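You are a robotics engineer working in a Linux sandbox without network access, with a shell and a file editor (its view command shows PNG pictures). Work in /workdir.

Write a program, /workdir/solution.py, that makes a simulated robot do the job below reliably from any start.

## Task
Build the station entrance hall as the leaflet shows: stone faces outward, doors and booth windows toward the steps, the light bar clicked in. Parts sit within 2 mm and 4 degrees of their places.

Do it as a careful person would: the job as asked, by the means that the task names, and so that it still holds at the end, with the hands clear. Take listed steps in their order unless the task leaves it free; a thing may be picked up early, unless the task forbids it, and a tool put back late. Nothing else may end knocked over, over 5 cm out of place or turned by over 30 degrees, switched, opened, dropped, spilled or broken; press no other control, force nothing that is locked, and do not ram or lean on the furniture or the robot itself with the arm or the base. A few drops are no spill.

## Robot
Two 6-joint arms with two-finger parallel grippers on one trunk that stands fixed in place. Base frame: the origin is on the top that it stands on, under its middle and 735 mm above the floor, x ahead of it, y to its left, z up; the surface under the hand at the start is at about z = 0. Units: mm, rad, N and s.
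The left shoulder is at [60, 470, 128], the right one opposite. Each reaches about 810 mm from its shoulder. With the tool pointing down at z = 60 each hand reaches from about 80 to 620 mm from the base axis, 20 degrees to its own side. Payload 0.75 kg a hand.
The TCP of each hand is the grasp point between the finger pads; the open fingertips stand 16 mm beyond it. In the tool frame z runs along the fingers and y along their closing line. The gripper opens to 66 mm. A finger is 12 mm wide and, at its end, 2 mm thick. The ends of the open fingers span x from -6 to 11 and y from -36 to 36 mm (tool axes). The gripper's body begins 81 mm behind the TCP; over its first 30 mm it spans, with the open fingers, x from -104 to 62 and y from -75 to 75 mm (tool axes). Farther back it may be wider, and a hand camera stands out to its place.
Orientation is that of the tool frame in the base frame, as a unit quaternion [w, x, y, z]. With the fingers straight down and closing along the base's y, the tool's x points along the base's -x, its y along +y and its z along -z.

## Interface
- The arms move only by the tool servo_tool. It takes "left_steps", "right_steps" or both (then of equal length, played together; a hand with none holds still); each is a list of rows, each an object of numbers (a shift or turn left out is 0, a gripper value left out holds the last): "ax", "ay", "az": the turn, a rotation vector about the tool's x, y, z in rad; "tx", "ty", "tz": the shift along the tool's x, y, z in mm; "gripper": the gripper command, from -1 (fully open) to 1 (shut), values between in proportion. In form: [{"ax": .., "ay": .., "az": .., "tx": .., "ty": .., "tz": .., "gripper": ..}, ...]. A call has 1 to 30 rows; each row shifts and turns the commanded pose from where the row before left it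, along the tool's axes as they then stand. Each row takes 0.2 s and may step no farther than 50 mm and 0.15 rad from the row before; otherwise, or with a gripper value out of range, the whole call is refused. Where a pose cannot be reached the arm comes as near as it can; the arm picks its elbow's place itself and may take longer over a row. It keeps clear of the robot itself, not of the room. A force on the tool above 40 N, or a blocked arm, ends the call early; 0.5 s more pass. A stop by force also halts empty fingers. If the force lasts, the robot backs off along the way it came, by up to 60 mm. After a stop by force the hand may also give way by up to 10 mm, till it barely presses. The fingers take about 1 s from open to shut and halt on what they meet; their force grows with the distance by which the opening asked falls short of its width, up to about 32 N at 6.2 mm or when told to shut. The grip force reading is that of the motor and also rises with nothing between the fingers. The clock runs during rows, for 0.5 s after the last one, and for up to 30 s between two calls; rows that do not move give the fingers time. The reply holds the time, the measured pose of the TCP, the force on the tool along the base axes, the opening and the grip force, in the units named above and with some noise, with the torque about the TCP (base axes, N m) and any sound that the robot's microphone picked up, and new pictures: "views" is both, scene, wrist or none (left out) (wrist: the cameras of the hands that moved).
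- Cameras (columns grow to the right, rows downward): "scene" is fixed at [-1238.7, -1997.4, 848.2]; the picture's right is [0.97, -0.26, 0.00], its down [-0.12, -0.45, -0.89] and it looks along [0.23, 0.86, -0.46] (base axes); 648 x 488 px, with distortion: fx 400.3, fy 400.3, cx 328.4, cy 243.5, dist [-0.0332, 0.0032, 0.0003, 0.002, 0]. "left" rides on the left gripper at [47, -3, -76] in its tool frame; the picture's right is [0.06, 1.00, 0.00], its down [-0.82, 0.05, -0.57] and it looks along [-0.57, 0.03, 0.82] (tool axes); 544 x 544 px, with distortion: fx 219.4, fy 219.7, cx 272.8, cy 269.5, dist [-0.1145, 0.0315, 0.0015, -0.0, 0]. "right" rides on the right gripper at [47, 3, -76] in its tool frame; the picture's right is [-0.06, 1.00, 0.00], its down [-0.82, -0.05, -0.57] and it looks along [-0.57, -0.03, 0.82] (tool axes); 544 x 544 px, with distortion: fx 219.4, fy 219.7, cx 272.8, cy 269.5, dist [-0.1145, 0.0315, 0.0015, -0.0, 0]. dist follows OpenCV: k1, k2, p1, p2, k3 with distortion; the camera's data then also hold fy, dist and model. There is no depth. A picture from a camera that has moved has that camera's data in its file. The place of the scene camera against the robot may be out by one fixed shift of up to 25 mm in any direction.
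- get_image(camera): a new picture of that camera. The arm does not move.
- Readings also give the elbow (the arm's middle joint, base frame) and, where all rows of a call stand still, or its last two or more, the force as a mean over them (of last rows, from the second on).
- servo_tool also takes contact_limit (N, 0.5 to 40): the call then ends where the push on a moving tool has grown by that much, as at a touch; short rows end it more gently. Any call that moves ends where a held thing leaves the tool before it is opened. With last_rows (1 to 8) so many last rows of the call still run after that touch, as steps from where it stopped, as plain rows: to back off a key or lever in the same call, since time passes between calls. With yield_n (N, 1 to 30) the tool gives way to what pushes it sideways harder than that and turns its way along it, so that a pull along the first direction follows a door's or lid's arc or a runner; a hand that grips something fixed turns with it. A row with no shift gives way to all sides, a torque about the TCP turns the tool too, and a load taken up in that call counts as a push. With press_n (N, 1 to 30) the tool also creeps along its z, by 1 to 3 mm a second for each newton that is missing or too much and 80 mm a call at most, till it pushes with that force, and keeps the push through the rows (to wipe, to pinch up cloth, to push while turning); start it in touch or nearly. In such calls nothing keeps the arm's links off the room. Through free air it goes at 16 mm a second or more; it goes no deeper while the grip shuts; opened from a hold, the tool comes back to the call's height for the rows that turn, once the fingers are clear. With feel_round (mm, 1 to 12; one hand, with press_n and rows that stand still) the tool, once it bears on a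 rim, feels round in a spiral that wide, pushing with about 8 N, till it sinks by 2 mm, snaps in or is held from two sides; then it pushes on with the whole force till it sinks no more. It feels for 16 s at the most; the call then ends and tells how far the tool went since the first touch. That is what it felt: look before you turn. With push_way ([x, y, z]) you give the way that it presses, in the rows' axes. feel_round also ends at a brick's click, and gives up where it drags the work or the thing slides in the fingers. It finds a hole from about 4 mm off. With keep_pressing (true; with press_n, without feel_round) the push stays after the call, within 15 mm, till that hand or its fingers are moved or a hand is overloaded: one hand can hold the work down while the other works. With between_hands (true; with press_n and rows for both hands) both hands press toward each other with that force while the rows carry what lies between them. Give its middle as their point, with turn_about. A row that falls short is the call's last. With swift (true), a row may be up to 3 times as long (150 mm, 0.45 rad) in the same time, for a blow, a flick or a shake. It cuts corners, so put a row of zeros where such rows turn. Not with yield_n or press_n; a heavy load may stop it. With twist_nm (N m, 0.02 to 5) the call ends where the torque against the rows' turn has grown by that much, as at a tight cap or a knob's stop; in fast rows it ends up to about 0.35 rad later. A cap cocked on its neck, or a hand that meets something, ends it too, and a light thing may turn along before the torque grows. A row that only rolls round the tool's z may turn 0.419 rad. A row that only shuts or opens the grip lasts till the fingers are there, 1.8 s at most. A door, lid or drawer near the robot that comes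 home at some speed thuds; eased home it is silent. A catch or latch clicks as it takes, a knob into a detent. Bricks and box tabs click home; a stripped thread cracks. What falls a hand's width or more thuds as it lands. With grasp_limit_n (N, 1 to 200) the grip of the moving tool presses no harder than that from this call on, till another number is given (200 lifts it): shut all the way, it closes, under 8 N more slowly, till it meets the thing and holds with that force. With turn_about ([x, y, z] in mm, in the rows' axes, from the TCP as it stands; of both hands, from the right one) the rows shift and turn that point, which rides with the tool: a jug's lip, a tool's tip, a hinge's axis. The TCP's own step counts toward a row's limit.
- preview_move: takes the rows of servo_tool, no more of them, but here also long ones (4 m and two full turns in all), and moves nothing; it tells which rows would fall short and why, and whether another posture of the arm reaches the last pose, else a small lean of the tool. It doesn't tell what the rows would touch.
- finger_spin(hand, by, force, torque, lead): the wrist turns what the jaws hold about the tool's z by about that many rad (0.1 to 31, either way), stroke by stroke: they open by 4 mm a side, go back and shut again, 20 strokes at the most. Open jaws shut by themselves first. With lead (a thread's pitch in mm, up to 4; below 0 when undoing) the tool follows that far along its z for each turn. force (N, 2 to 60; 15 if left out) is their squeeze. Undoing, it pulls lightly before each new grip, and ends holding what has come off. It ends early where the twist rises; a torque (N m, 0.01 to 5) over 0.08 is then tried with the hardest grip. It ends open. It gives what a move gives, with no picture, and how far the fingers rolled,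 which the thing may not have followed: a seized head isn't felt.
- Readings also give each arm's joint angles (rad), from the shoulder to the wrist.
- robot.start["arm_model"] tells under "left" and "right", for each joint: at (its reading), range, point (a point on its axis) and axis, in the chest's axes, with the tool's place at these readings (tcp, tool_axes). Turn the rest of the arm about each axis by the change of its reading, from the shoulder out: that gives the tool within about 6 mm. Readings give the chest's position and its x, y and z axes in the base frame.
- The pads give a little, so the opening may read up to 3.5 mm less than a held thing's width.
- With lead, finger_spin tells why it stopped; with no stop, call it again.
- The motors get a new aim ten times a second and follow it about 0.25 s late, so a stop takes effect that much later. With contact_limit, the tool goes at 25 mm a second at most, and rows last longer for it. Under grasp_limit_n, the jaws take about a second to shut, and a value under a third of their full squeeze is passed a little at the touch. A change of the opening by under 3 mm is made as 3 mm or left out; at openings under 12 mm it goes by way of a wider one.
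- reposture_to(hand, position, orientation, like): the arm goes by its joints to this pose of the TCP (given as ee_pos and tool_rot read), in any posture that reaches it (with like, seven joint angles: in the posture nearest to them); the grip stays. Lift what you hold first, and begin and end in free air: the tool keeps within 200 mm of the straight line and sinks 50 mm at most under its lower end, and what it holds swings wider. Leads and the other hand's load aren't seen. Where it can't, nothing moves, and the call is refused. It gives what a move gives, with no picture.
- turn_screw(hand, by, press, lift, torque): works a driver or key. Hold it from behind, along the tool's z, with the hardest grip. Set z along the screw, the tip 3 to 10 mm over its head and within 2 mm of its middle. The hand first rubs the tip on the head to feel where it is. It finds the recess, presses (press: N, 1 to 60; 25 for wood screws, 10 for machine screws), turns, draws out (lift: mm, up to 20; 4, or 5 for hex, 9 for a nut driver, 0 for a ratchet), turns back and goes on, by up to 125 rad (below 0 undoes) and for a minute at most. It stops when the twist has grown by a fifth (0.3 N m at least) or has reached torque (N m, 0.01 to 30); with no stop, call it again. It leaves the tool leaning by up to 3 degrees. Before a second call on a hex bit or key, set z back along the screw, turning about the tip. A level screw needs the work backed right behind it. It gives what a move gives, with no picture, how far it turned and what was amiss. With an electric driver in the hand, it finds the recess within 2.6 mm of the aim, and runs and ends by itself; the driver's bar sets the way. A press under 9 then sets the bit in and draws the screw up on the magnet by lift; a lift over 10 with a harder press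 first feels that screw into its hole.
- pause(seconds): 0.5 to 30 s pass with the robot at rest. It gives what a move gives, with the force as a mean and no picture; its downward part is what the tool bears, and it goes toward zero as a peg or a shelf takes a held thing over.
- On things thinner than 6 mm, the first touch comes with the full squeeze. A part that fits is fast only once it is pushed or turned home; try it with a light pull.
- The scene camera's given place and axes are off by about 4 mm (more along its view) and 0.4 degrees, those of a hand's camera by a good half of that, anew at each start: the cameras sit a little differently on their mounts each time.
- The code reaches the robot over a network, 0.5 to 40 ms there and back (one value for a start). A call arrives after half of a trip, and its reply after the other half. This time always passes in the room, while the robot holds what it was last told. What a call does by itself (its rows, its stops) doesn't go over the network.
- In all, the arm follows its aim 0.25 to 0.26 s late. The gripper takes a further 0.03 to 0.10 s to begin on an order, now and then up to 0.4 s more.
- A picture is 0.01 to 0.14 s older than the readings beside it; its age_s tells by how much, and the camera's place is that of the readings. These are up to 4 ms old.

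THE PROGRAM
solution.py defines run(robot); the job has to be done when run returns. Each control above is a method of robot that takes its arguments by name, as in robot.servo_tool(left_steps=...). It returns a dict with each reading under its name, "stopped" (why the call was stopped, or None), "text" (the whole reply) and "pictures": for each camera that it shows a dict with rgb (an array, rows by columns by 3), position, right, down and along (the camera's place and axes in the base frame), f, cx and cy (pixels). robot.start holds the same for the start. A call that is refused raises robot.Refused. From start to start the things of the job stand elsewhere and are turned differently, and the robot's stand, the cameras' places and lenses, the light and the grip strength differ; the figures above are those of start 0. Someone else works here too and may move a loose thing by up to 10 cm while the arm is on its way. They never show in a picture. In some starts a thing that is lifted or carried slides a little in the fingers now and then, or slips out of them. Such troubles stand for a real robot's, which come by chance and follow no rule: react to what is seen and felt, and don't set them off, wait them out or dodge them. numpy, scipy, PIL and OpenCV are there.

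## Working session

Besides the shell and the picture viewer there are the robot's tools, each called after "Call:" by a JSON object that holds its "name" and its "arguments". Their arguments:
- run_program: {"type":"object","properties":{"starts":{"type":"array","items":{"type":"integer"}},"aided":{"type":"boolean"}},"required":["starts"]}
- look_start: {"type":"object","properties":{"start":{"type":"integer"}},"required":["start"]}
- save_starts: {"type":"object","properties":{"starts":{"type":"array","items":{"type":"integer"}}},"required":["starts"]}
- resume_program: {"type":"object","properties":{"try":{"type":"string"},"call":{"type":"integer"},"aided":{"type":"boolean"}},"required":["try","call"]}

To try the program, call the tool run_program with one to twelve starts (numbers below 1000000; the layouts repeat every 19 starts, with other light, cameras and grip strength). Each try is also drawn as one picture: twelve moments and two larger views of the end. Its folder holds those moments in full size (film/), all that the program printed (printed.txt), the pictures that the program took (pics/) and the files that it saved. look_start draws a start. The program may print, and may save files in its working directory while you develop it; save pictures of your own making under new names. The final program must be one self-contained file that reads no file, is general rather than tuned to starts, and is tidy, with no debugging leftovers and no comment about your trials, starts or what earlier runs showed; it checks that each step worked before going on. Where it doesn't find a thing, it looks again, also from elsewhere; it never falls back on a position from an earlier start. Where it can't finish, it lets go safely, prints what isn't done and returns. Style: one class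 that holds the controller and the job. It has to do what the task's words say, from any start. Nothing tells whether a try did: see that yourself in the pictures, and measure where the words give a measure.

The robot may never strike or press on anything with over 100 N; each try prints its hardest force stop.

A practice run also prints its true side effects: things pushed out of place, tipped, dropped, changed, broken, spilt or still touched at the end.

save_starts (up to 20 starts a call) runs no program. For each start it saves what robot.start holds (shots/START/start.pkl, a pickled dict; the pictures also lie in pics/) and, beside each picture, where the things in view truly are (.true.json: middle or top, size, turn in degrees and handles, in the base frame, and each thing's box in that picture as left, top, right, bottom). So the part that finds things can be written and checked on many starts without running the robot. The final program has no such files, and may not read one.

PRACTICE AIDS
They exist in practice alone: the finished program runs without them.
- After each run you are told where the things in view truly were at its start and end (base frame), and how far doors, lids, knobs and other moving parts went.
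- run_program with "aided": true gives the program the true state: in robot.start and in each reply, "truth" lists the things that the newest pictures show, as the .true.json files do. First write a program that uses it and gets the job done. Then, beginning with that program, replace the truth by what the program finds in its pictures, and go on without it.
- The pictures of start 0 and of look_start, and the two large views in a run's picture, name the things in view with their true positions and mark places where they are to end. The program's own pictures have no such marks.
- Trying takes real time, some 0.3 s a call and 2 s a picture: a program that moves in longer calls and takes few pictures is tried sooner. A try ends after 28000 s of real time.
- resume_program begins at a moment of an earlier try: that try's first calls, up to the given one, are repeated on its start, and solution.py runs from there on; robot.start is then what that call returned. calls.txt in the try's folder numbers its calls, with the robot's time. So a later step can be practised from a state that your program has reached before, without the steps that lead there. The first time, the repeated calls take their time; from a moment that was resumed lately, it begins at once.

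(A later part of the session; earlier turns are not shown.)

```bash
cd /workdir; cat src/a_geometry* src/b_shapes* src/c_parts* src/c_steps*
```

```text
"""Builds the model station entrance hall with two soft arms and their hand cameras.

The parts are known by their shapes and are found by fitting these shapes to the
pictures. The base plate anchors the frame in which the arms are calibrated.
"""
from itertools import islice, product
from types import SimpleNamespace as Record

import cv2
import numpy as np
from scipy.spatial import ConvexHull
from scipy.spatial.transform import Rotation

# ------------------------------------------------------------------ geometry

DEG = np.pi / 180
X, Y, Z = np.eye(3)


def frame(p=(0, 0, 0), R=np.eye(3)):
    T = np.eye(4)
    T[:3, :3], T[:3, 3] = R, p
    return T


def inverse(T):
    return frame(-T[:3, 3] @ T[:3, :3], T[:3, :3].T)


def carry(T, points):
    return np.asarray(points) @ T[:3, :3].T + T[:3, 3]


def skew(v):
    return np.array([[0, -v[2], v[1]], [v[2], 0, -v[0]], [-v[1], v[0], 0]])


def spin(v):
    """The rotation matrix of a rotation vector."""
    angle = np.sqrt(np.dot(v, v)) + 1e-12
    K = skew(v) / angle
    return np.eye(3) + np.sin(angle) * K + (1 - np.cos(angle)) * K @ K


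def nudge(T, x):
    """T shifted by x[:3] and turned about its own origin by x[3:], in world axes."""
    return frame(T[:3, 3] + x[:3], spin(x[3:]) @ T[:3, :3])


def offset(A, B):
    """The nudge that takes B to A."""
    return np.r_[A[:3, 3] - B[:3, 3], Rotation.from_matrix(A[:3, :3] @ B[:3, :3].T).as_rotvec()]


def shifted(T, v):
    return frame(T[:3, 3] + v, T[:3, :3])


def upright(x, y, z, yaw=0):
    return frame((x, y, z), spin(Z * yaw))


def heading(T):
    return np.arctan2(T[1, 0], T[0, 0])


def nearness(points, places):
    """Each point's distance from the nearest of the places, as seen from above."""
    gaps = np.asarray(points)[..., None, :2] - np.reshape(places, (-1, 3))[:, :2]
    return np.linalg.norm(gaps, axis=-1).min(-1, initial=np.inf)


def tightness(mm, degrees):
    """The information matrix of a pose that is known to within these spreads."""
    return np.diag(np.r_[np.ones(3) / mm, np.ones(3) / degrees / DEG] ** 2)


def downward(yaw, pitch=0):
    """A tool that points down, its camera on the side opposite to yaw, leaning toward yaw."""
    return spin(Z * yaw) @ spin(-Y * pitch) @ np.diag([-1.0, 1, -1])


# ---------------------------------------------------------------- kinematics

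HANDS = ('right', 'left')
SHOULDER = {'left': np.array([60, 470, 128.0]), 'right': np.array([60, -470, 128.0])}
JOINT_SIGNS = {'left': np.array([-1, 1, 1, -1, 1, -1]), 'right': np.ones(6)}
UPPER_ARM, FOREARM, HAND = np.array([59.75, 0, 300.03]), 300.0, 199.73
JOINT_LOW = np.array([-2.6, -1.2, 0.36, -2.9, 0.2, -3.0])
JOINT_HIGH = np.array([2.6, 1.2, 2.9, 2.9, 2.15, 3.0])
LINK_WEIGHTS = (7.8, 8.8, 8.8)
FRICTION_MIDDLE = np.array([0, -0.35, 0.25, 0, 0, 0]) * DEG
FRICTION_BAND = np.array([0.28, 0.65, 0.5, 0.25, 0.25, 0.3]) * DEG


def chain(hand, q):
    """The tool's pose, and a point on and the direction of each joint's axis."""
    R1 = spin(Z * q[0])
    R2 = R1 @ spin(Y * q[1])
    R3 = R2 @ spin(Y * q[2])
    R4 = R3 @ spin(Z * q[3])
    R6 = R4 @ spin(Y * q[4]) @ spin(Z * q[5])
    shoulder = SHOULDER[hand]
    elbow = shoulder + R2 @ UPPER_ARM
    wrist = elbow + R3[:, 2] * FOREARM
    return (frame(wrist + R6[:, 2] * HAND, R6),
            np.array([shoulder, shoulder, elbow, wrist, wrist, wrist]),
            np.array([Z, R1[:, 1], R1[:, 1], R3[:, 2], R4[:, 1], R6[:, 2]]))


def jacobian(points, axes, at):
    return np.vstack([np.cross(axes, at - points).T, axes.T])


def joints_of(hand, T):
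    """The elbow-up joint angles of a tool pose, or None beyond the arm's length."""
    w = T[:3, 3] - HAND * T[:3, 2] - SHOULDER[hand]
    upper, crook = np.linalg.norm(UPPER_ARM), np.arctan2(UPPER_ARM[0], UPPER_ARM[2])
    c = (w @ w - upper ** 2 - FOREARM ** 2) / (2 * upper * FOREARM)
    if abs(c) > 1:
        return None
    bend = np.arccos(c)
    q1 = np.arctan2(w[1], w[0])
    q2 = (np.arctan2(np.hypot(w[0], w[1]), w[2]) - crook
          - np.arctan2(FOREARM * np.sin(bend), upper + FOREARM * c))
    M = (spin(Z * q1) @ spin(Y * (q2 + bend + crook))).T @ T[:3, :3]
    return np.array([q1, q2, bend + crook, np.arctan2(M[1, 2], M[0, 2]),
                     np.arccos(np.clip(M[2, 2], -1, 1)), np.arctan2(M[2, 1], -M[2, 0])])


def inward(hand, T):
    """The level direction from a pose to the arm's shoulder."""
    way = (SHOULDER[hand] - T[:3, 3]) * (1, 1, 0)
    return way / np.linalg.norm(way)


def gravity_torques(hand, q):
    T, points, axes = chain(hand, q)
    centres = ((points[1] + points[2]) / 2, (points[2] + points[3]) / 2, points[3] + T[:3, 2] * 100)
    levers = np.cross(Z, axes)
    return sum(weight / 1000 * ((points - centre) * levers).sum(1) * (np.arange(6) <= last)
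                for weight, centre, last in zip(LINK_WEIGHTS, centres, (1, 2, 5)))


# -------------------------------------------------------------------- shapes

(ANY, HIDDEN, MAT, TABLE, PLY, PAVING, PIT, STONE, WHITE, CREAM, SAND, SLATE, BROWN, GREEN, TEAL,
 GLASS, LED, ORANGE, DARK, RED) = range(20)
COLOURS = np.array([
    (0, 0, 0), (0, 0, 0), (70, 100, 90), (183, 176, 144), (165, 150, 112), (166, 175, 172),
    (90, 96, 96), (175, 184, 166), (192, 202, 190), (222, 228, 204), (218, 220, 166),
    (98, 112, 116), (105, 76, 58), (85, 132, 96), (85, 150, 136), (48, 58, 60), (239, 239, 228),
    (185, 150, 108), (58, 63, 67), (120, 52, 30)], float)


def box(xs, ys, zs, stuff):
    return np.array(list(product(xs, ys, zs)), float), stuff


def block(w, d, z0, z1, stuff, x=0, y=0):
    return box((x - w / 2, x + w / 2), (y - d / 2, y + d / 2), (z0, z1), stuff)


def lathe(rings, stuff, n=16):
    a = (np.arange(n) + 0.5) * 2 * np.pi / n
    return np.vstack([np.c_[r * np.cos(a), r * np.sin(a), np.full(n, z)] for r, z in rings]), stuff


def slab(w, d, z0, z1, stuff, holes):
    """A plate with holes (w, d, x, y), cut into boxes."""
    ys = sorted({-d / 2, d / 2} | {y + s * hd / 2 for _, hd, _, y in holes for s in (-1, 1)})
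    boxes = []
    for y0, y1 in zip(ys, ys[1:]):
        cuts = [x + s * hw / 2 for hw, hd, x, y in holes for s in (-1, 1)
                if abs((y0 + y1) / 2 - y) < hd / 2]
        xs = [-w / 2] + sorted(cuts) + [w / 2]
        boxes += [box(span, (y0, y1), (z0, z1), stuff) for span in zip(xs[::2], xs[1::2])]
    return boxes


def shape(solids, step=2.5, berth=1):
    """A union of convex solids, with points along its open edges; it needs berth times the usual clearance."""
    planes, starts, stuffs, rows = [], [], [], []
    for corners, stuff in solids:
        hull = ConvexHull(corners)
        faces, face_of = np.unique(hull.equations.round(5), axis=0, return_inverse=True)
        starts.append(len(planes))
        planes += list(faces)
        stuffs += [stuff] * len(faces)
        for i, k in product(range(len(face_of)), range(3)):
            j = hull.neighbors[i, k]
            if i < j and face_of[i] != face_of[j]:
                a, b = corners[np.delete(hull.simplices[i], k)]
                length = np.linalg.norm(b - a)
                n = max(1, int(length / step))
                rows += [np.r_[a + t * (b - a), (b - a) / length, faces[face_of[i], :3],
                               faces[face_of[j], :3]] for t in (np.arange(n) + 0.5) / n]
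    corners = np.vstack([c for c, _ in solids])
    s = Record(planes=np.array(planes, np.float32), starts=np.array(starts), stuffs=np.array(stuffs),
               owner=np.repeat(np.arange(len(starts)), np.diff(np.r_[starts, len(planes)])),
               corners=corners, low=corners.min(0), high=corners.max(0), berth=berth)
    s.middle = (s.low + s.high) / 2
    p, along, n1, n2 = np.split(np.array(rows), 4, 1)
    free = (gap(s, p + 0.15 * (n1 - 0.6 * n2)) > 0) | (gap(s, p + 0.15 * (n2 - 0.6 * n1)) > 0)
    s.points, s.along, s.n1, s.n2 = p[free], along[free], n1[free], n2[free]
    s.box = box(*zip(s.low, s.high), ANY)[0]
    return s


def skin(s, step):
    """Points on a grid over the shape's surface, with their normals, stuffs and areas."""
    rows = []
    for axis, sign in product(range(3), (-1, 1)):
        counts = np.ceil((s.high - s.low) / step).astype(int)
        counts[axis] = 1
        cell = (s.high - s.low) / counts
        aims = s.low + (np.indices(counts).reshape(3, -1).T + 0.5) * cell
        origin = s.middle + np.eye(3)[axis] * sign * 20000
        rays = (aims - origin) / np.linalg.norm(aims - origin, axis=1, keepdims=True)
        reach, who, stuff, normal = cast([body(s, np.eye(4))], origin, rays)
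        k = (who == 0) & (np.abs(normal).argmax(1) == axis)
        area = np.prod(cell) / cell[axis] / np.abs(normal[k, axis])
        rows.append(np.c_[origin + rays[k] * reach[k, None], normal[k], stuff[k], area])
    rows = np.vstack(rows)
    return Record(points=rows[:, :3], normals=rows[:, 3:6], stuffs=rows[:, 6].astype(int), areas=rows[:, 7])


def probes_of(s, step):
    """Points on the shape's faces and edges, about step apart, to test it against others."""
    points = np.vstack([s.corners, s.points, skin(s, step).points])
    return points[np.unique((points / step * 1.3).round(), axis=0, return_index=True)[1]]


def gap(s, points):
    """A lower bound of each point's distance from the shape; below 0 inside it."""
    heights = points.astype(np.float32) @ s.planes[:, :3].T + s.planes[:, 3]
    return np.maximum.reduceat(heights, s.starts, 1).min(1)


def clearance(clouds, obstacles, cap=30.0):
    """For each cloud of points its least gap from the obstacles, up to cap."""
    least, low, high = np.full(len(clouds), cap), clouds.min(1), clouds.max(1)
    for thing in obstacles:
        s, corners = thing.shape, carry(thing.T, thing.shape.box)
        rows = np.flatnonzero(np.maximum(corners.min(0) - high, low - corners.max(0)).max(1) < least * s.berth)
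        local = carry(inverse(thing.T), clouds[rows])
        r, k = np.nonzero(np.maximum(s.low - local, local - s.high).max(2) < least[rows, None] * s.berth)
        np.minimum.at(least, rows[r], gap(s, local[r, k]) / s.berth)
    return least


def cast(bodies, origin, rays):
    """For each unit ray the distance, index, stuff and normal of the body that it meets."""
    n = len(rays)
    reach, who, stuff, normal = np.full(n, np.inf), np.full(n, -1), np.zeros(n, int), np.zeros((n, 3))
    for i, body in enumerate(bodies):
        s, R = body.shape, body.T[:3, :3]
        o, d = (origin - body.T[:3, 3]) @ R, rays @ R + 1e-9
        a, b = (s.low - o) / d, (s.high - o) / d
        near, far = np.minimum(a, b).max(1), np.maximum(a, b).min(1)
        hits = np.flatnonzero((near <= far) & (far > 0) & (near < reach))
        batch = 1000000 // len(s.planes)
        for k in (hits[j:j + batch] for j in range(0, len(hits), batch)):
            slope = d[k].astype(np.float32) @ s.planes[:, :3].T + 1e-12
            t = -(s.planes[:, :3] @ o + s.planes[:, 3]).astype(np.float32) / slope
            enter = np.where(slope < 0, t, -np.inf)
            inward = np.maximum.reduceat(enter, s.starts, 1)
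            outward = np.minimum.reduceat(np.where(slope > 0, t, np.inf), s.starts, 1)
            inward[(inward > outward) | (inward <= 0)] = np.inf
            face = np.where(s.owner == inward.argmin(1)[:, None], enter, -np.inf).argmax(1)
            nearer = inward.min(1) < reach[k]
            k, face = k[nearer], face[nearer]
            reach[k], who[k], stuff[k] = inward.min(1)[nearer], i, s.stuffs[face]
            normal[k] = s.planes[face, :3] @ R.T
    return reach, who, stuff, normal


def shade(stuff, normal):
    return COLOURS[stuff] * (0.55 + 0.45 * np.clip(normal[:, 2], -0.4, 1))[:, None]


def body(form, T, info=None, **more):
    """A shape in the world; with info, a fit may move it about the pose that it has now."""
    return Record(shape=form, T=T, prior=T, info=info, **more)


# ------------------------------------------------------------ kit and hands
# A part's frame: origin in the middle of its foot, x along it, front toward -y.

MAT_TOP, PLATE_TOP, SOCKET_DEPTH, PLAY = 9.0, 21.0, 5.0, 0.4
COLUMN_XS = [(k - 2.5) * 32.12 for k in range(6)]
SOCKETS = ([(174, 14, 0, 50.1), (174, 14, 0, -14.2), (30, 18, 0, 30)]
           + [(12, 46, s * 80.3, 18) for s in (-1, 1)] + [(36, 14, s * 44.1, 18) for s in (-1, 1)]
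           + [(16, 16, x, -48.3) for x in COLUMN_XS])


def prism(outline, ys, stuff):
    return np.array([(x, y, z) for y in ys for x, z in outline], float), stuff


def taper(sections, stuff):
    return np.array([(x, y, z) for z, xs, ys in sections for x in xs for y in ys], float), stuff


def turned(solid, R):
    return solid[0] @ R.T, solid[1]


def wall(length, depth, bays, doors=()):
    """A wall on a plinth, with two rows of windows and a cornice in front."""
    solids = [block(length, depth, 0, 9, STONE), block(length, 6, 9, 100, STONE),
              block(length, 1, 96, 100, STONE, y=-3.4)]
    for bay in bays:
        solids += [block(16.3, 6.2, 48, 84.5, GLASS, x=bay * 30.6),
                   block(16.3, 6.2, *((9, 37, RED) if bay in doors else (17, 37, GLASS)), x=bay * 30.6)]
    piers = [block(14, 14, 9, 100, STONE, x=s * (length / 2 - 7)) for s in (-1, 1)]
    return solids + piers * (len(bays) > 1)


def dials(radius, proud, stuff):
    ring = [(radius * np.cos(a), 21 + radius * np.sin(a)) for a in np.arange(12) * np.pi / 6]
    dial = prism(ring, (-12 - proud, 12 + proud), stuff)
    return [dial, turned(dial, spin(Z * np.pi / 2))]


def part(name, solids, turns=1, shaded=None):
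    """A shape that can be searched for. It looks the same in so many turns about its z.

    Its edges at the height shaded lie in its own shadow and don't show.
    """
    s = shape(solids)
    size = s.high - s.low
    s.name, s.turns = name, turns
    s.skin = skin(s, np.sqrt(size @ np.roll(size, 1) / 130))
    s.probes = probes_of(s, 6)
    shown = s.points[:, 2] != shaded
    s.points, s.along, s.n1, s.n2 = s.points[shown], s.along[shown], s.n1[shown], s.n2[shown]
    return s


PLATE = part('base plate', slab(189, 127, -SOCKET_DEPTH, 0, PAVING,
                                [(w + 2 * PLAY, d + 2 * PLAY, x, y) for w, d, x, y in SOCKETS])
             + [block(189, 127, MAT_TOP - PLATE_TOP, -SOCKET_DEPTH, PIT)])
COLUMN = part('column', [block(16, 16, 0, 11, SAND), lathe([(6.3, 11), (5.6, 94)], SAND),
                         lathe([(5.6, 94), (7.7, 97)], SAND, 8), block(16, 16, 97, 100, SAND),
                         lathe([(2.2, 100), (2.2, 103), (1.1, 106)], SAND, 8)], 4)
WINDOW_WALL = part('window wall', wall(174, 14, range(-2, 3)), shaded=9)
DOOR_WALL = part('door wall', wall(174, 14, range(-2, 3), (-1, 0, 1)), shaded=9)
SIDE_WALL = part('side wall', wall(46, 12, [0]), shaded=9)
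FRAME = part('ceiling frame', slab(187, 125, 17.3, 22.3, WHITE, [(180, 118, 0, 0)])
             + slab(181, 120, 0, 17.3, WHITE, [(148, 50, 0, 19), (148, 16, 0, -30)])
             + [block(14, d, 3, top, WHITE, x, 19 + y) for x in (-67, 67)
                for d, top, y in ((14.5, 6, 0), (2.5, 11.5, -8.5), (2.5, 11.5, 8.5))])
ROOF = part('roof', [prism(((-89.5, 0), (89.5, 0), (-89.5, 5.4), (89.5, 5.4), (0, 29.4)), (-58.5, 58.5), SLATE),
                     block(32, 32, 20, 38, STONE)] + slab(32, 32, 38, 44, STONE, [(25, 25, 0, 0)]), 2)
TURRET = part('turret', [block(24, 24, 0, 33.5, STONE), block(28, 28, 33.5, 36.3, WHITE),
                         lathe([(4, 36.3), (4, 42.5), (2.5, 44)], STONE, 8)]
              + dials(8.7, 0.2, DARK) + dials(7.5, 0.4, LED), 4)
DOME = part('dome', [lathe([(12, 0), (12, 10.5), (11.3, 14.7), (9.2, 18.4), (6, 21.2), (2, 22.7)], TEAL),
                     lathe([(1.5, 22.7), (0.3, 30)], TEAL, 6), lathe([(4.5, -0.1), (4.5, 1)], DARK, 8)], 8)
BOOTH = part('booth', [block(30, 18, 0, 33.5, GREEN), block(32, 20, 33.5, 36, WHITE)]
             + [block(10.3, 1, 17.6, 31.6, SAND, x=s * 7.3, y=-8.7) for s in (-1, 1)])
BENCH = part('bench', [block(36, 14, 0, 5.6, STONE), block(34.4, 13.5, 5.6, 10.3, BROWN), block(34.4, 2.9, 10.3, 17, BROWN)]
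             + [block(1.3, 13.8, 5.6, 12.7, BROWN, x=k * 16.8) for k in (-1, 0, 1)], 2)
BAR = part('light bar', [block(147, 13, 0, 7, PIT), block(147, 13, 7, 7.5, LED)]
           + [block(3.7, 3.7, 7, 7.7, ORANGE, x=(k - 3.5) * 17.2) for k in range(8)], 2)

# The work board in the plate's frame: mat, steps and battens, racks, and the leaflet that leans behind.
RACKS = ([(174, 14, -235, y) for y in (53, -2)] + [(46, 12, x, -57) for x in (-285, -185)]
         + [(16, 16, -135 - 40 * k, -117) for k in range(6)])
MAT_BOARD = shape([block(760, 520, -PLATE_TOP, -13, PLY, y=98), block(752, 512, -13, -12, MAT, y=98)], 20)
BOARD = [MAT_BOARD,
         shape([taper([(-12, (-72, 72), (-81, -63.5)), (-2, (-72, 72), (-66, -63.5))], PAVING)]
               + [block(114, 8, -12.5, -8, ORANGE, y=y) for y in (-86, 68)]
               + [block(8, 73, -12.5, -8, ORANGE, x, -9) for x in (-99, 99)], 20),
         shape([block(w + 10, d + 10, -12.5, -8, ORANGE, x, y) for w, d, x, y in RACKS], 20),
         shape([taper([(-12, (-212, 212), (160, 310)), (252, (-212, 212), (306, 310))], ANY)], 20)]
ROOM = ([shape([box((-60, 900), (-1200, 1200), (-20, 0), TABLE)], 500),
         shape([lathe([(54, 0), (54, 40), (40, 90)], ANY), lathe([(32, 90), (32, 900)], ANY, 8)], 50)]
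        + [shape([(lathe(rings, DARK, 8)[0] + (*SHOULDER[hand][:2], 0), DARK) for rings in (
            [(111, 0), (111, 20)], [(76, 20), (76, 75)], [(60, 75), (60, 170)])], 50, 2) for hand in HANDS])
MAT_EVERYWHERE = shape([box((0, 900), (-1200, 1200), (0, 1), MAT)], 500)
UNSEEN = shape([box((40, 560), (-750, 900), (0, 125), ANY)], 500)

FINGERS = [shape([taper([(z, xs, np.multiply(ys, side)) for z, xs, ys in (
    (16.5, (-3.5, 8.5), (0, 2.5)), (-10, (-12, 16), (0, 11)), (-40, (-23, 26), (3, 28)),
    (-80, (-28, 30), (5, 31)))], HIDDEN)], 4) for side in (-1, 1)]
PALM = shape([box((-28, 28), (-75, 75), (-115, -72), HIDDEN),
              box((-104, -28), (-22, 22), (-130, -81), HIDDEN),
              box((28, 66), (-24, 24), (-115, -68), HIDDEN),
              box((-35, 35), (-35, 35), (-225, -115), HIDDEN)], 8)
LOWER_ARM = shape([box((-35, 35), (-35, 35), (-FOREARM - 30, 25), HIDDEN)], 15)
for limb, spacing in ((FINGERS[0], 5), (FINGERS[1], 5), (PALM, 11), (LOWER_ARM, 25)):
    limb.probes = probes_of(limb, spacing)


def hand_bodies(T, opening):
    return [body(PALM, T)] + [body(finger, T @ frame(Y * side * opening / 2))
                              for finger, side in zip(FINGERS, (-1, 1))]


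def cloud(bodies):
    return np.vstack([carry(b.T, b.shape.probes) for b in bodies])


# ----------------------------------------------------------- grips and steps

FINGER_GAP, HOVER = 6.0, 40.0
PAD = np.mgrid[-3:8.1:1.5, 0:1, 3.5:16:1.5].reshape(3, -1).T
DIAGONALS = ((X + Y) / np.sqrt(2), (X - Y) / np.sqrt(2))
# Where a part may be pinched: point, closing axes, width, the tips' reach past the point, cost.
PINCHES = {
    'bench': [((0, 0, 10), [X], 35, 3.5, 0), ((0, 0, 8), [Y], 14, 2, 2)],
    'booth': [((0, 0, 30), [X], 32, 6, 0), ((0, 0, 30), [Y], 20, 6, 0.5),
              ((0, 0, 16), [X], 30, 5, 2), ((0, 0, 16), [Y], 18, 5, 2)],
    'window wall': [((0, 0, 92), [Y], 7, 8, 0)],
    'door wall': [((0, 0, 92), [Y], 7, 8, 0)],
    'side wall': [((0, 0, 92), [Y], 7, 8, 0), ((0, 0, 70), [X], 46, 3, 4)],
    'column': [((0, 0, 97), [X, Y], 16, 6, 0), ((0, 0, 65), [X, Y], 12, 6, 4)],
    'ceiling frame': [((0, -14, 12), [Y], 16, 6, 0)],
    'light bar': [((0, 0, 5), [Y], 13, 3, 0)],
    'roof': [((0, 0, 38), [X, Y], 32, 6, 0)],
    'turret': [((0, 0, 30), [X, Y], 28, 6, 0), ((0, 0, 17), [X, Y], 24, 6, 0.5)],
    'dome': [((0, 0, 8), [X, Y, *DIAGONALS], 24, 4, 0)]}


def grips_of(form):
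    """The ways to hold a part, the handiest first; hold is the part's pose in the tool's frame."""
    if hasattr(form, 'grips'):
        return form.grips
    grips = []
    for point, axes, width, reach, cost in PINCHES[form.name]:
        opening = min(width + 2 * FINGER_GAP, 66)
        palm, *fingers = (cloud([b]) for b in hand_bodies(frame(), opening))
        pads = np.vstack([PAD + Y * side * (width / 2 - 1.5) for side in (-1, 1)])
        for axis, pitch, side, less in product(axes, np.arange(-180, 180, 10) * DEG, (1, -1), (0, 2.5, 5)):
            along = -spin(axis * pitch) @ Z
            R = np.c_[np.cross(side * axis, along), side * axis, along]
            G = frame(point - R @ (2.5, 0, 16 - reach + less), R)
            touch = (gap(form, carry(G, pads)) < 0).sum()
            if touch >= 12 and gap(form, carry(G, palm)).min() > 6 and gap(form, carry(G, np.vstack(fingers))).min() > 2:
                grips.append(Record(hold=inverse(G), point=np.array(point), axis=side * axis, width=width,
                                    opening=opening, cost=cost + 3 * min(abs(pitch), 1) ** 2 + 0.6 * less))
    form.grips = sorted(grips, key=lambda grip: grip.cost)
    return form.grips


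def step(form, base, x, y, z, yaw=0, depth=SOCKET_DEPTH):
    """A part's place on the part below it; it enters its seat by depth."""
    return Record(form=form, base=base, place=upright(x, y, z, yaw * DEG), depth=depth)


STEPS = ([step(BENCH, PLATE, x, 18, -5) for x in (44.1, -44.1)]
         + [step(BOOTH, PLATE, 0, 30, -5), step(WINDOW_WALL, PLATE, 0, 50.1, -5, 180),
            step(SIDE_WALL, PLATE, -80.3, 18, -5, -90), step(SIDE_WALL, PLATE, 80.3, 18, -5, 90),
            step(DOOR_WALL, PLATE, 0, -14.2, -5)]
         + [step(COLUMN, PLATE, x, -48.3, -5) for x in COLUMN_XS[::-1]]
         + [step(FRAME, PLATE, 0, 0, 95, depth=6), step(BAR, FRAME, 0, 19, 6, depth=11.3),
            step(ROOF, FRAME, 0, 0, 17.3), step(TURRET, ROOF, 0, 0, 38, depth=6),
            step(DOME, TURRET, 0, 0, 36.3, depth=7.7)])


def turns_of(form, T):
    return [T @ upright(0, 0, 0, 2 * np.pi * k / form.turns) for k in range(form.turns)]


def misfit(form, T, goal):
    """How far a part's foot is beside its goal at most, how far above it, and its tilt in degrees."""
    foot = form.box[::2] * (1, 1, 0) * (form is not DOME)
    way = carry(T, foot) - carry(goal, foot)
    return np.abs(way @ goal[:3, :2]).max(), way[:, 2].max(), np.arccos(min(T[:3, 2] @ goal[:3, 2], 1)) / DEG
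```

```bash
cd /workdir; cat src/d_vision.py src/d_vision2.py
```

```text
# -------------------------------------------------------------------- vision

COLUMNS = 544


def project(lens, points):
    """The pixels of points given in the camera's frame."""
    fx, fy, cx, cy, k1, k2, p1, p2 = lens
    z = np.maximum(points[..., 2], 1e-3)
    x, y = points[..., 0] / z, points[..., 1] / z
    r = np.minimum(x * x + y * y, 9)
    g = 1 + r * (k1 + k2 * r)
    return np.stack([fx * (x * g + 2 * p1 * x * y + p2 * (r + 2 * x * x)) + cx,
                     fy * (y * g + p1 * (r + 2 * y * y) + 2 * p2 * x * y) + cy], -1)


def rays_of(lens, pixels):
    rays = np.concatenate([(pixels - lens[2:4]) / lens[:2], np.ones_like(pixels[..., :1])], -1)
    for _ in range(20):
        rays[..., :2] -= 0.9 * (project(lens, rays) - pixels) / lens[:2]
    return rays / np.linalg.norm(rays, axis=-1, keepdims=True)


def pick(image, pixels):
    pixels = pixels.astype(np.float32)
    return cv2.remap(image, pixels[..., 0], pixels[..., 1], cv2.INTER_CUBIC,
                     borderMode=cv2.BORDER_REPLICATE)


def outline(view, thing, others):
    """The edge points of a body that should show in a view, with their expected contrast."""
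    s, M = thing.shape, inverse(view.T) @ thing.T
    P = carry(M, s.points)
    front1, front2 = (((n @ M[:3, :3].T) * P).sum(1) < 0 for n in (s.n1, s.n2))
    uv = project(view.lens, P)
    k = np.flatnonzero(((front1 != front2) | (front1 & ((s.n1 * s.n2).sum(1) < 0.8))) & (P[:, 2] > 10)
                       & (uv.min(1) > 5) & (uv[:, 0] < COLUMNS - 6) & (uv[:, 1] < 440))
    P, uv, along = P[k], uv[k], s.along[k] @ M[:3, :3].T
    tangent = project(view.lens, P + 0.2 * along) - uv
    length = np.linalg.norm(tangent, axis=1) + 1e-9
    normal = tangent[:, ::-1] * (-1, 1) / length[:, None]
    side = np.cross(P, along)
    side /= np.linalg.norm(side, axis=1, keepdims=True) + 1e-9
    rate = ((project(view.lens, P + 0.2 * side) - uv) * normal).sum(1, keepdims=True) / 0.2 + 1e-9
    probes = np.vstack([P + side / rate * d for d in (-1, 1, 0, -4, 4)])
    distance = np.linalg.norm(probes, axis=1)
    bodies = [thing] + [b for b in others if b is not thing] + view.screens
    hit = cast(bodies, view.T[:3, 3], probes / distance[:, None] @ view.T[:3, :3].T)
    reach, who, stuff, distance = (a.reshape(5, -1) for a in (*hit[:3], distance))
    colour = shade(hit[2], hit[3]).reshape(5, len(k), 3)
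    contrast = colour[1] - colour[0]
    ok = ((reach[2] > distance[2] - 0.6) & (stuff != HIDDEN).all(0) & (who[:2] == 0).any(0)
          & (length * P[:, 2] > 0.05 * view.lens[0]) & (np.abs(contrast).max(1) > 12)
          & ((who[:2] == 0) | (reach[:2] > distance[2] - 1.5)).all(0))
    contrast *= (stuff[:2] != ANY).all(0)[:, None]
    return Record(view=view, thing=thing, index=k[ok], points=s.points[k[ok]], uv=uv[ok],
                  normal=normal[ok], contrast=contrast[ok], gain=(side * rate)[ok], depth=P[ok, 2])


def find_edges(line, reach, count=4):
    """Adds to an outline the offsets and strengths of the edges found across it."""
    steps = np.arange(-reach - 1.5, reach + 1.6, 0.5)
    across = line.uv[:, None] + steps[:, None] * line.normal[:, None]
    tangent = line.normal[:, None, ::-1] * (1, -1)
    profile = sum(pick(line.view.image, across + s * tangent) for s in (-1, 0, 1)) / 3
    light = (np.maximum(profile, 0) / 255) ** 2.2
    after, before = light[:, 3:] + light[:, 2:-1], light[:, 1:-2] + light[:, :-3]
    size = np.linalg.norm(line.contrast, axis=1, keepdims=True)
    slope = np.where(size > 45, np.einsum('nkc,nc->nk', after - before, line.contrast / (size + 1e-9)),
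                     np.linalg.norm(after - before, axis=2))
    a, b, c = slope[:, :-2], slope[:, 1:-1], slope[:, 2:]
    strength = b * 58 * ((after + before).mean(2)[:, 1:-1] / 4 + 0.004) ** -0.545
    strength *= (b > a) & (b >= c) & (strength > 5)
    place = steps[2:-3] + 0.25 + 0.25 * np.clip((a - c) / np.minimum(a - 2 * b + c, -1e-6), -2, 2)
    best = np.argsort(-strength, 1)[:, :count]
    line.offsets = np.take_along_axis(place, best, 1)
    line.strengths = np.minimum(np.abs(np.take_along_axis(strength, best, 1)), 60) ** 1.5
    return line


def agreement(line, M, sigma):
    """Each outline point's miss in pixels and its weight, with the body at M in the camera."""
    P = carry(M, line.points)
    miss = line.offsets - ((line.gain * P).sum(1) * line.depth / P[:, 2])[:, None]
    weight = line.strengths * np.exp(-0.5 * (miss / sigma) ** 2)
    total = weight.sum(1)
    return (weight * miss).sum(1) / (total + 1e-9), total / (total + 40)


def leverage(line, item):
    """How far a nudge of the line's body, or of its view, moves each point across the outline."""
    P, g = carry(line.thing.T, line.points), line.gain @ line.view.T[:3, :3].T
    return np.c_[g, np.cross(P - item.T[:3, 3], g)] * (1 if item is line.thing else -1)


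def fit(views, things, others):
    """Moves the views, and the things that are free, till outlines and pictures agree.

    The search across the outlines begins as wide as the poses are in doubt and then narrows. Each view
    and thing gets the count of its outline points, the share of them that were found, and its covariance.
    """
    free = [item for item in views + things if item.info is not None]
    slot = {id(item): slice(6 * i, 6 * i + 6) for i, item in enumerate(free)}
    world = list({id(b): b for b in things + others}.values())
    for scale in (1, 0.4, 0.16, 0.06):
        lines = [line for view in views for thing in things for line in [outline(view, thing, world)] if len(line.uv)]
        for line in lines:
            line.free = [item for item in (line.thing, line.view) if item.info is not None]
            spread = sum(((J @ np.linalg.inv(item.info)) * J).sum(1).mean()
                         for item in line.free for J in [leverage(line, item)])
            line.sigma = scale * min(np.sqrt(spread), 7)
            find_edges(line, max(round(2 * line.sigma), 3))
        for shrink in (1, 0.75, 0.55):
            H, pull = np.zeros((6 * len(free),) * 2), np.zeros(6 * len(free))
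            for item in free:
                H[slot[id(item)], slot[id(item)]] = item.info
                pull[slot[id(item)]] = item.info @ offset(item.prior, item.T)
            for line in lines:
                sigma = max(line.sigma, 1.3) * shrink
                line.miss, line.weight = agreement(line, inverse(line.view.T) @ line.thing.T, sigma)
                J = np.zeros((len(line.uv), len(pull)))
                for item in line.free:
                    J[:, slot[id(item)]] = leverage(line, item)
                weighted = J.T * line.weight / sigma ** 2
                H += weighted @ J
                pull += weighted @ line.miss
            step = np.linalg.solve(H, pull)
            for item in free:
                item.T = nudge(item.T, step[slot[id(item)]])
        if all(line.sigma <= 1.3 for line in lines):
            break
    spread = np.linalg.inv(H)
    for item in views + things:
        weights = np.concatenate([[]] + [l.weight for l in lines if item is l.thing or item is l.view])
        item.count, item.share = len(weights), weights.sum() / max(len(weights), 1)
        item.spread = spread[slot[id(item)], slot[id(item)]] if item.info is not None else None
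    return lines

# Searching goes by colour: a pose scores where its pixels fit the part better than they fit
# what is known to stand there. Colours are binned by red/green, blue/green and brightness.

TONE_LOW, TONE_STEP, TONE_BINS = np.array([-0.9, -0.9, 2.5]), np.array([0.03, 0.03, 0.1]), (60, 42, 32)
STRANGE = 5.0
ROWS = 400


def tone(rgb):
    r, g, b = np.moveaxis(np.log(rgb + 4), -1, 0)
    return np.stack([r - g, b - g, (r + g + b) / 3], -1)


def facing(normal_z):
    return (normal_z > 0.25).astype(int) + (normal_z > 0.7)


def oddness_table():
    """How odd each binned colour is for each stuff, on an upright, a sloping and a level face."""
    tones = TONE_LOW + (np.indices(TONE_BINS).reshape(3, -1).T + 0.5) * TONE_STEP
    table = np.zeros((len(COLOURS), 3, len(tones)), np.float32)
    for stuff, (level, shadow) in product(range(len(COLOURS)), enumerate((1, 0.45, 0))):
        usual = tone(COLOURS[stuff])
        hue = 0.035 + 0.03 * shadow + 0.13 * np.abs(usual[:2]).max() + 0.05 * max(4.5 - usual[2], 0)
        miss = tones - usual - shadow * np.array([0.01, -0.08, -0.66])
        miss /= np.c_[np.full((len(miss), 2), hue), np.where(miss[:, 2] < 0, 0.45, 0.2 + 0.15 * shadow)]
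        table[stuff, level] = np.minimum(2.5 * np.log1p((miss ** 2).sum(1) / 3) + 0.5 * shadow, STRANGE)
    table[ANY] = 1.5
    return table


ODDNESS = oddness_table()


def digest(view, bodies):
    """Renders the known bodies into a view and bins its colours, freed of their cast."""
    grid = np.stack(np.meshgrid(np.arange(0.5, COLUMNS, 2), np.arange(0.5, ROWS, 2)), -1)
    view.rays = rays_of(view.lens, grid).reshape(-1, 3) @ view.T[:3, :3].T
    view.reach, view.stuff, view.level = np.full(len(view.rays), np.inf), *np.zeros((2, len(view.rays)), int)
    paint(view, view.screens + bodies)
    tones = tone(view.image[:ROWS])
    plain = np.isin(view.stuff, (MAT, TABLE))
    tints = (tones[::2, ::2].reshape(-1, 3) - tone(COLOURS)[view.stuff])[plain]
    tints = tints[(np.abs(tints) < (0.2, 0.16, 0.6)).all(1)]
    tones -= np.median(tints, 0) + (0, 0, 0.02) if len(tints) > 2000 else 0
    view.bins = np.ravel_multi_index(np.moveaxis(((tones - TONE_LOW) / TONE_STEP).astype(int), -1, 0),
                                     TONE_BINS, 'clip').ravel()
    rows, columns = np.indices(tones.shape[:2]) // 2
    view.cell = (rows * grid.shape[1] + columns).ravel().astype(np.int32)


def paint(view, bodies):
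    reach, _, stuff, normal = cast(bodies, view.T[:3, 3], view.rays)
    k = reach < view.reach
    view.reach[k], view.stuff[k], view.level[k] = reach[k], stuff[k], facing(normal[k, 2])
    view.odd = None


def sight(view, points):
    """The pixel's index for points in the camera's frame, and whether nothing known hides them."""
    u, v = np.moveaxis((project(view.lens.astype(np.float32), points) + 0.5).astype(int), -1, 0)
    inside = (points[..., 2] > 10) & (u >= 0) & (u < COLUMNS) & (v >= 0) & (v < ROWS)
    pixel = (v * COLUMNS + u) * inside
    distance = np.sqrt(np.einsum('...i,...i', points, points))
    return pixel, inside & (distance < view.reach[view.cell[pixel]] + 6), distance


def oddness(view):
    """How odd each pixel is for the known bodies at it or next to it, lit or in shadow."""
    if view.odd is None:
        view.odd, width = STRANGE, COLUMNS // 2
        for step in (0, -1, 1, -width, width):
            cell = np.clip(view.cell + step, 0, len(view.stuff) - 1)
            lit, shaded = (ODDNESS[view.stuff[cell], level, view.bins] for level in (view.level[cell], 0))
            view.odd = np.minimum(view.odd, np.minimum(lit, shaded + 0.5) + 0.5 * bool(step))
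    return view.odd


def evidence(views, form, poses, thin=1):
    """For each pose of a shape, how much better it explains the views, and its area in them."""
    points, normals, stuffs, areas = (a[::thin] for a in vars(form.skin).values())
    gain, area = np.zeros((2, len(poses)))
    level = facing(poses[:, 2, :3] @ normals.T)
    for view in views:
        M = (inverse(view.T) @ poses).astype(np.float32)
        middle = M[:, :3, :3] @ form.middle + M[:, :3, 3]
        k = np.flatnonzero((middle[:, 2] > 0) & (middle[:, 1] < middle[:, 2]) & ((middle ** 2).sum(1) < 520 ** 2))
        turn = M[k, :3, :3].transpose(0, 2, 1)
        P = points.astype(np.float32) @ turn + M[k, None, :3, 3]
        pixel, seen, distance = sight(view, P)
        slant = np.maximum(-np.einsum('...i,...i', P, normals.astype(np.float32) @ turn), 0) / distance
        weight = seen * slant * areas * thin * (view.lens[0] / np.maximum(distance, 100)) ** 2
        gain[k] += (weight * (oddness(view)[pixel] - ODDNESS[stuffs, level[k], view.bins[pixel]])).sum(1)
        area[k] += weight.sum(1)
    return gain, area


def promise(views, form, points):
    """How well the colours seen at each point speak for a shape there."""
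    best = ODDNESS[np.unique(form.skin.stuffs)].min((0, 1))
    total, count = np.zeros((2, len(points)))
    for view in views:
        pixel, seen, distance = sight(view, carry(inverse(view.T), points).astype(np.float32))
        seen &= distance < 520
        total += seen * (oddness(view)[pixel] - best[view.bins[pixel]] - 1)
        count += seen
    return np.maximum(total / (count + 1.5), 0)


def marks(views, wall):
    """Two votes on a wall: that its front is the face with the light pediments, and that it has red doors."""
    bays = np.arange(-2, 3) * 30.6
    bays, votes = bays[np.abs(bays) < wall.shape.high[0]], np.zeros(2)
    spots = ((-3, 87.5), (3, 87.5), (-15.3, 87.5), (15.3, 87.5), (-4, 29), (4, 29))
    for view, side in product(views, (-1, 1)):
        M = inverse(view.T) @ wall.T
        P = carry(M, [[(x + dx, 3.2 * side, z) for dx, z in spots] for x in bays])
        _, seen, distance = sight(view, P)
        red, _, light = tone(np.maximum(pick(view.image, project(view.lens, P)), 0)).T
        weight = np.maximum(-side * P[:, 0] @ M[:3, 1] / distance[:, 0] - 0.3, 0)
        relief = light[:2].mean(0) - light[2:4].mean(0)
        votes += (-side * (weight * seen[:, :4].all(1)) @ np.clip(relief / 0.06 - 1, -1, 1),
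                  (weight * seen[:, 4:].all(1) * (np.abs(bays) < 40)) @ np.clip(red[4:].mean(0) / 0.2 - 1, -1, 1))
    return votes


def spun(poses, turns, form):
    """Poses turned about the shape's middle by rotation vectors in world axes."""
    result = poses.copy()
    result[:, :3, :3] = Rotation.from_rotvec(turns).as_matrix() @ poses[:, :3, :3]
    result[:, :3, 3] += (poses[:, :3, :3] - result[:, :3, :3]) @ form.middle
    return result


def jittered(poses, spread, random):
    """Poses nudged at random with this covariance."""
    x = random.multivariate_normal(np.zeros(6), spread, len(poses))
    result = poses.copy()
    result[:, :3, :3] = Rotation.from_rotvec(x[:, 3:]).as_matrix() @ poses[:, :3, :3]
    result[:, :3, 3] += x[:, :3]
    return result


def evolve(poses, rate, vary, rounds=14, keep=24):
    """Improves poses by varying the best of them, by less and less; returns the best one."""
    scores = rate(poses, 5)
    poses = poses[np.argsort(-scores)[:keep * 6]]
    scores = rate(poses, 1)
    for scale in np.geomspace(1, 0.12, rounds):
        best = np.argsort(-scores)[:max(int(keep * scale), 5)]
        young = vary(poses[np.resize(best, 130)], scale)
        poses, scores = np.vstack([poses[best], young]), np.r_[scores[best], rate(young, 1)]
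    return poses[scores.argmax()]
```

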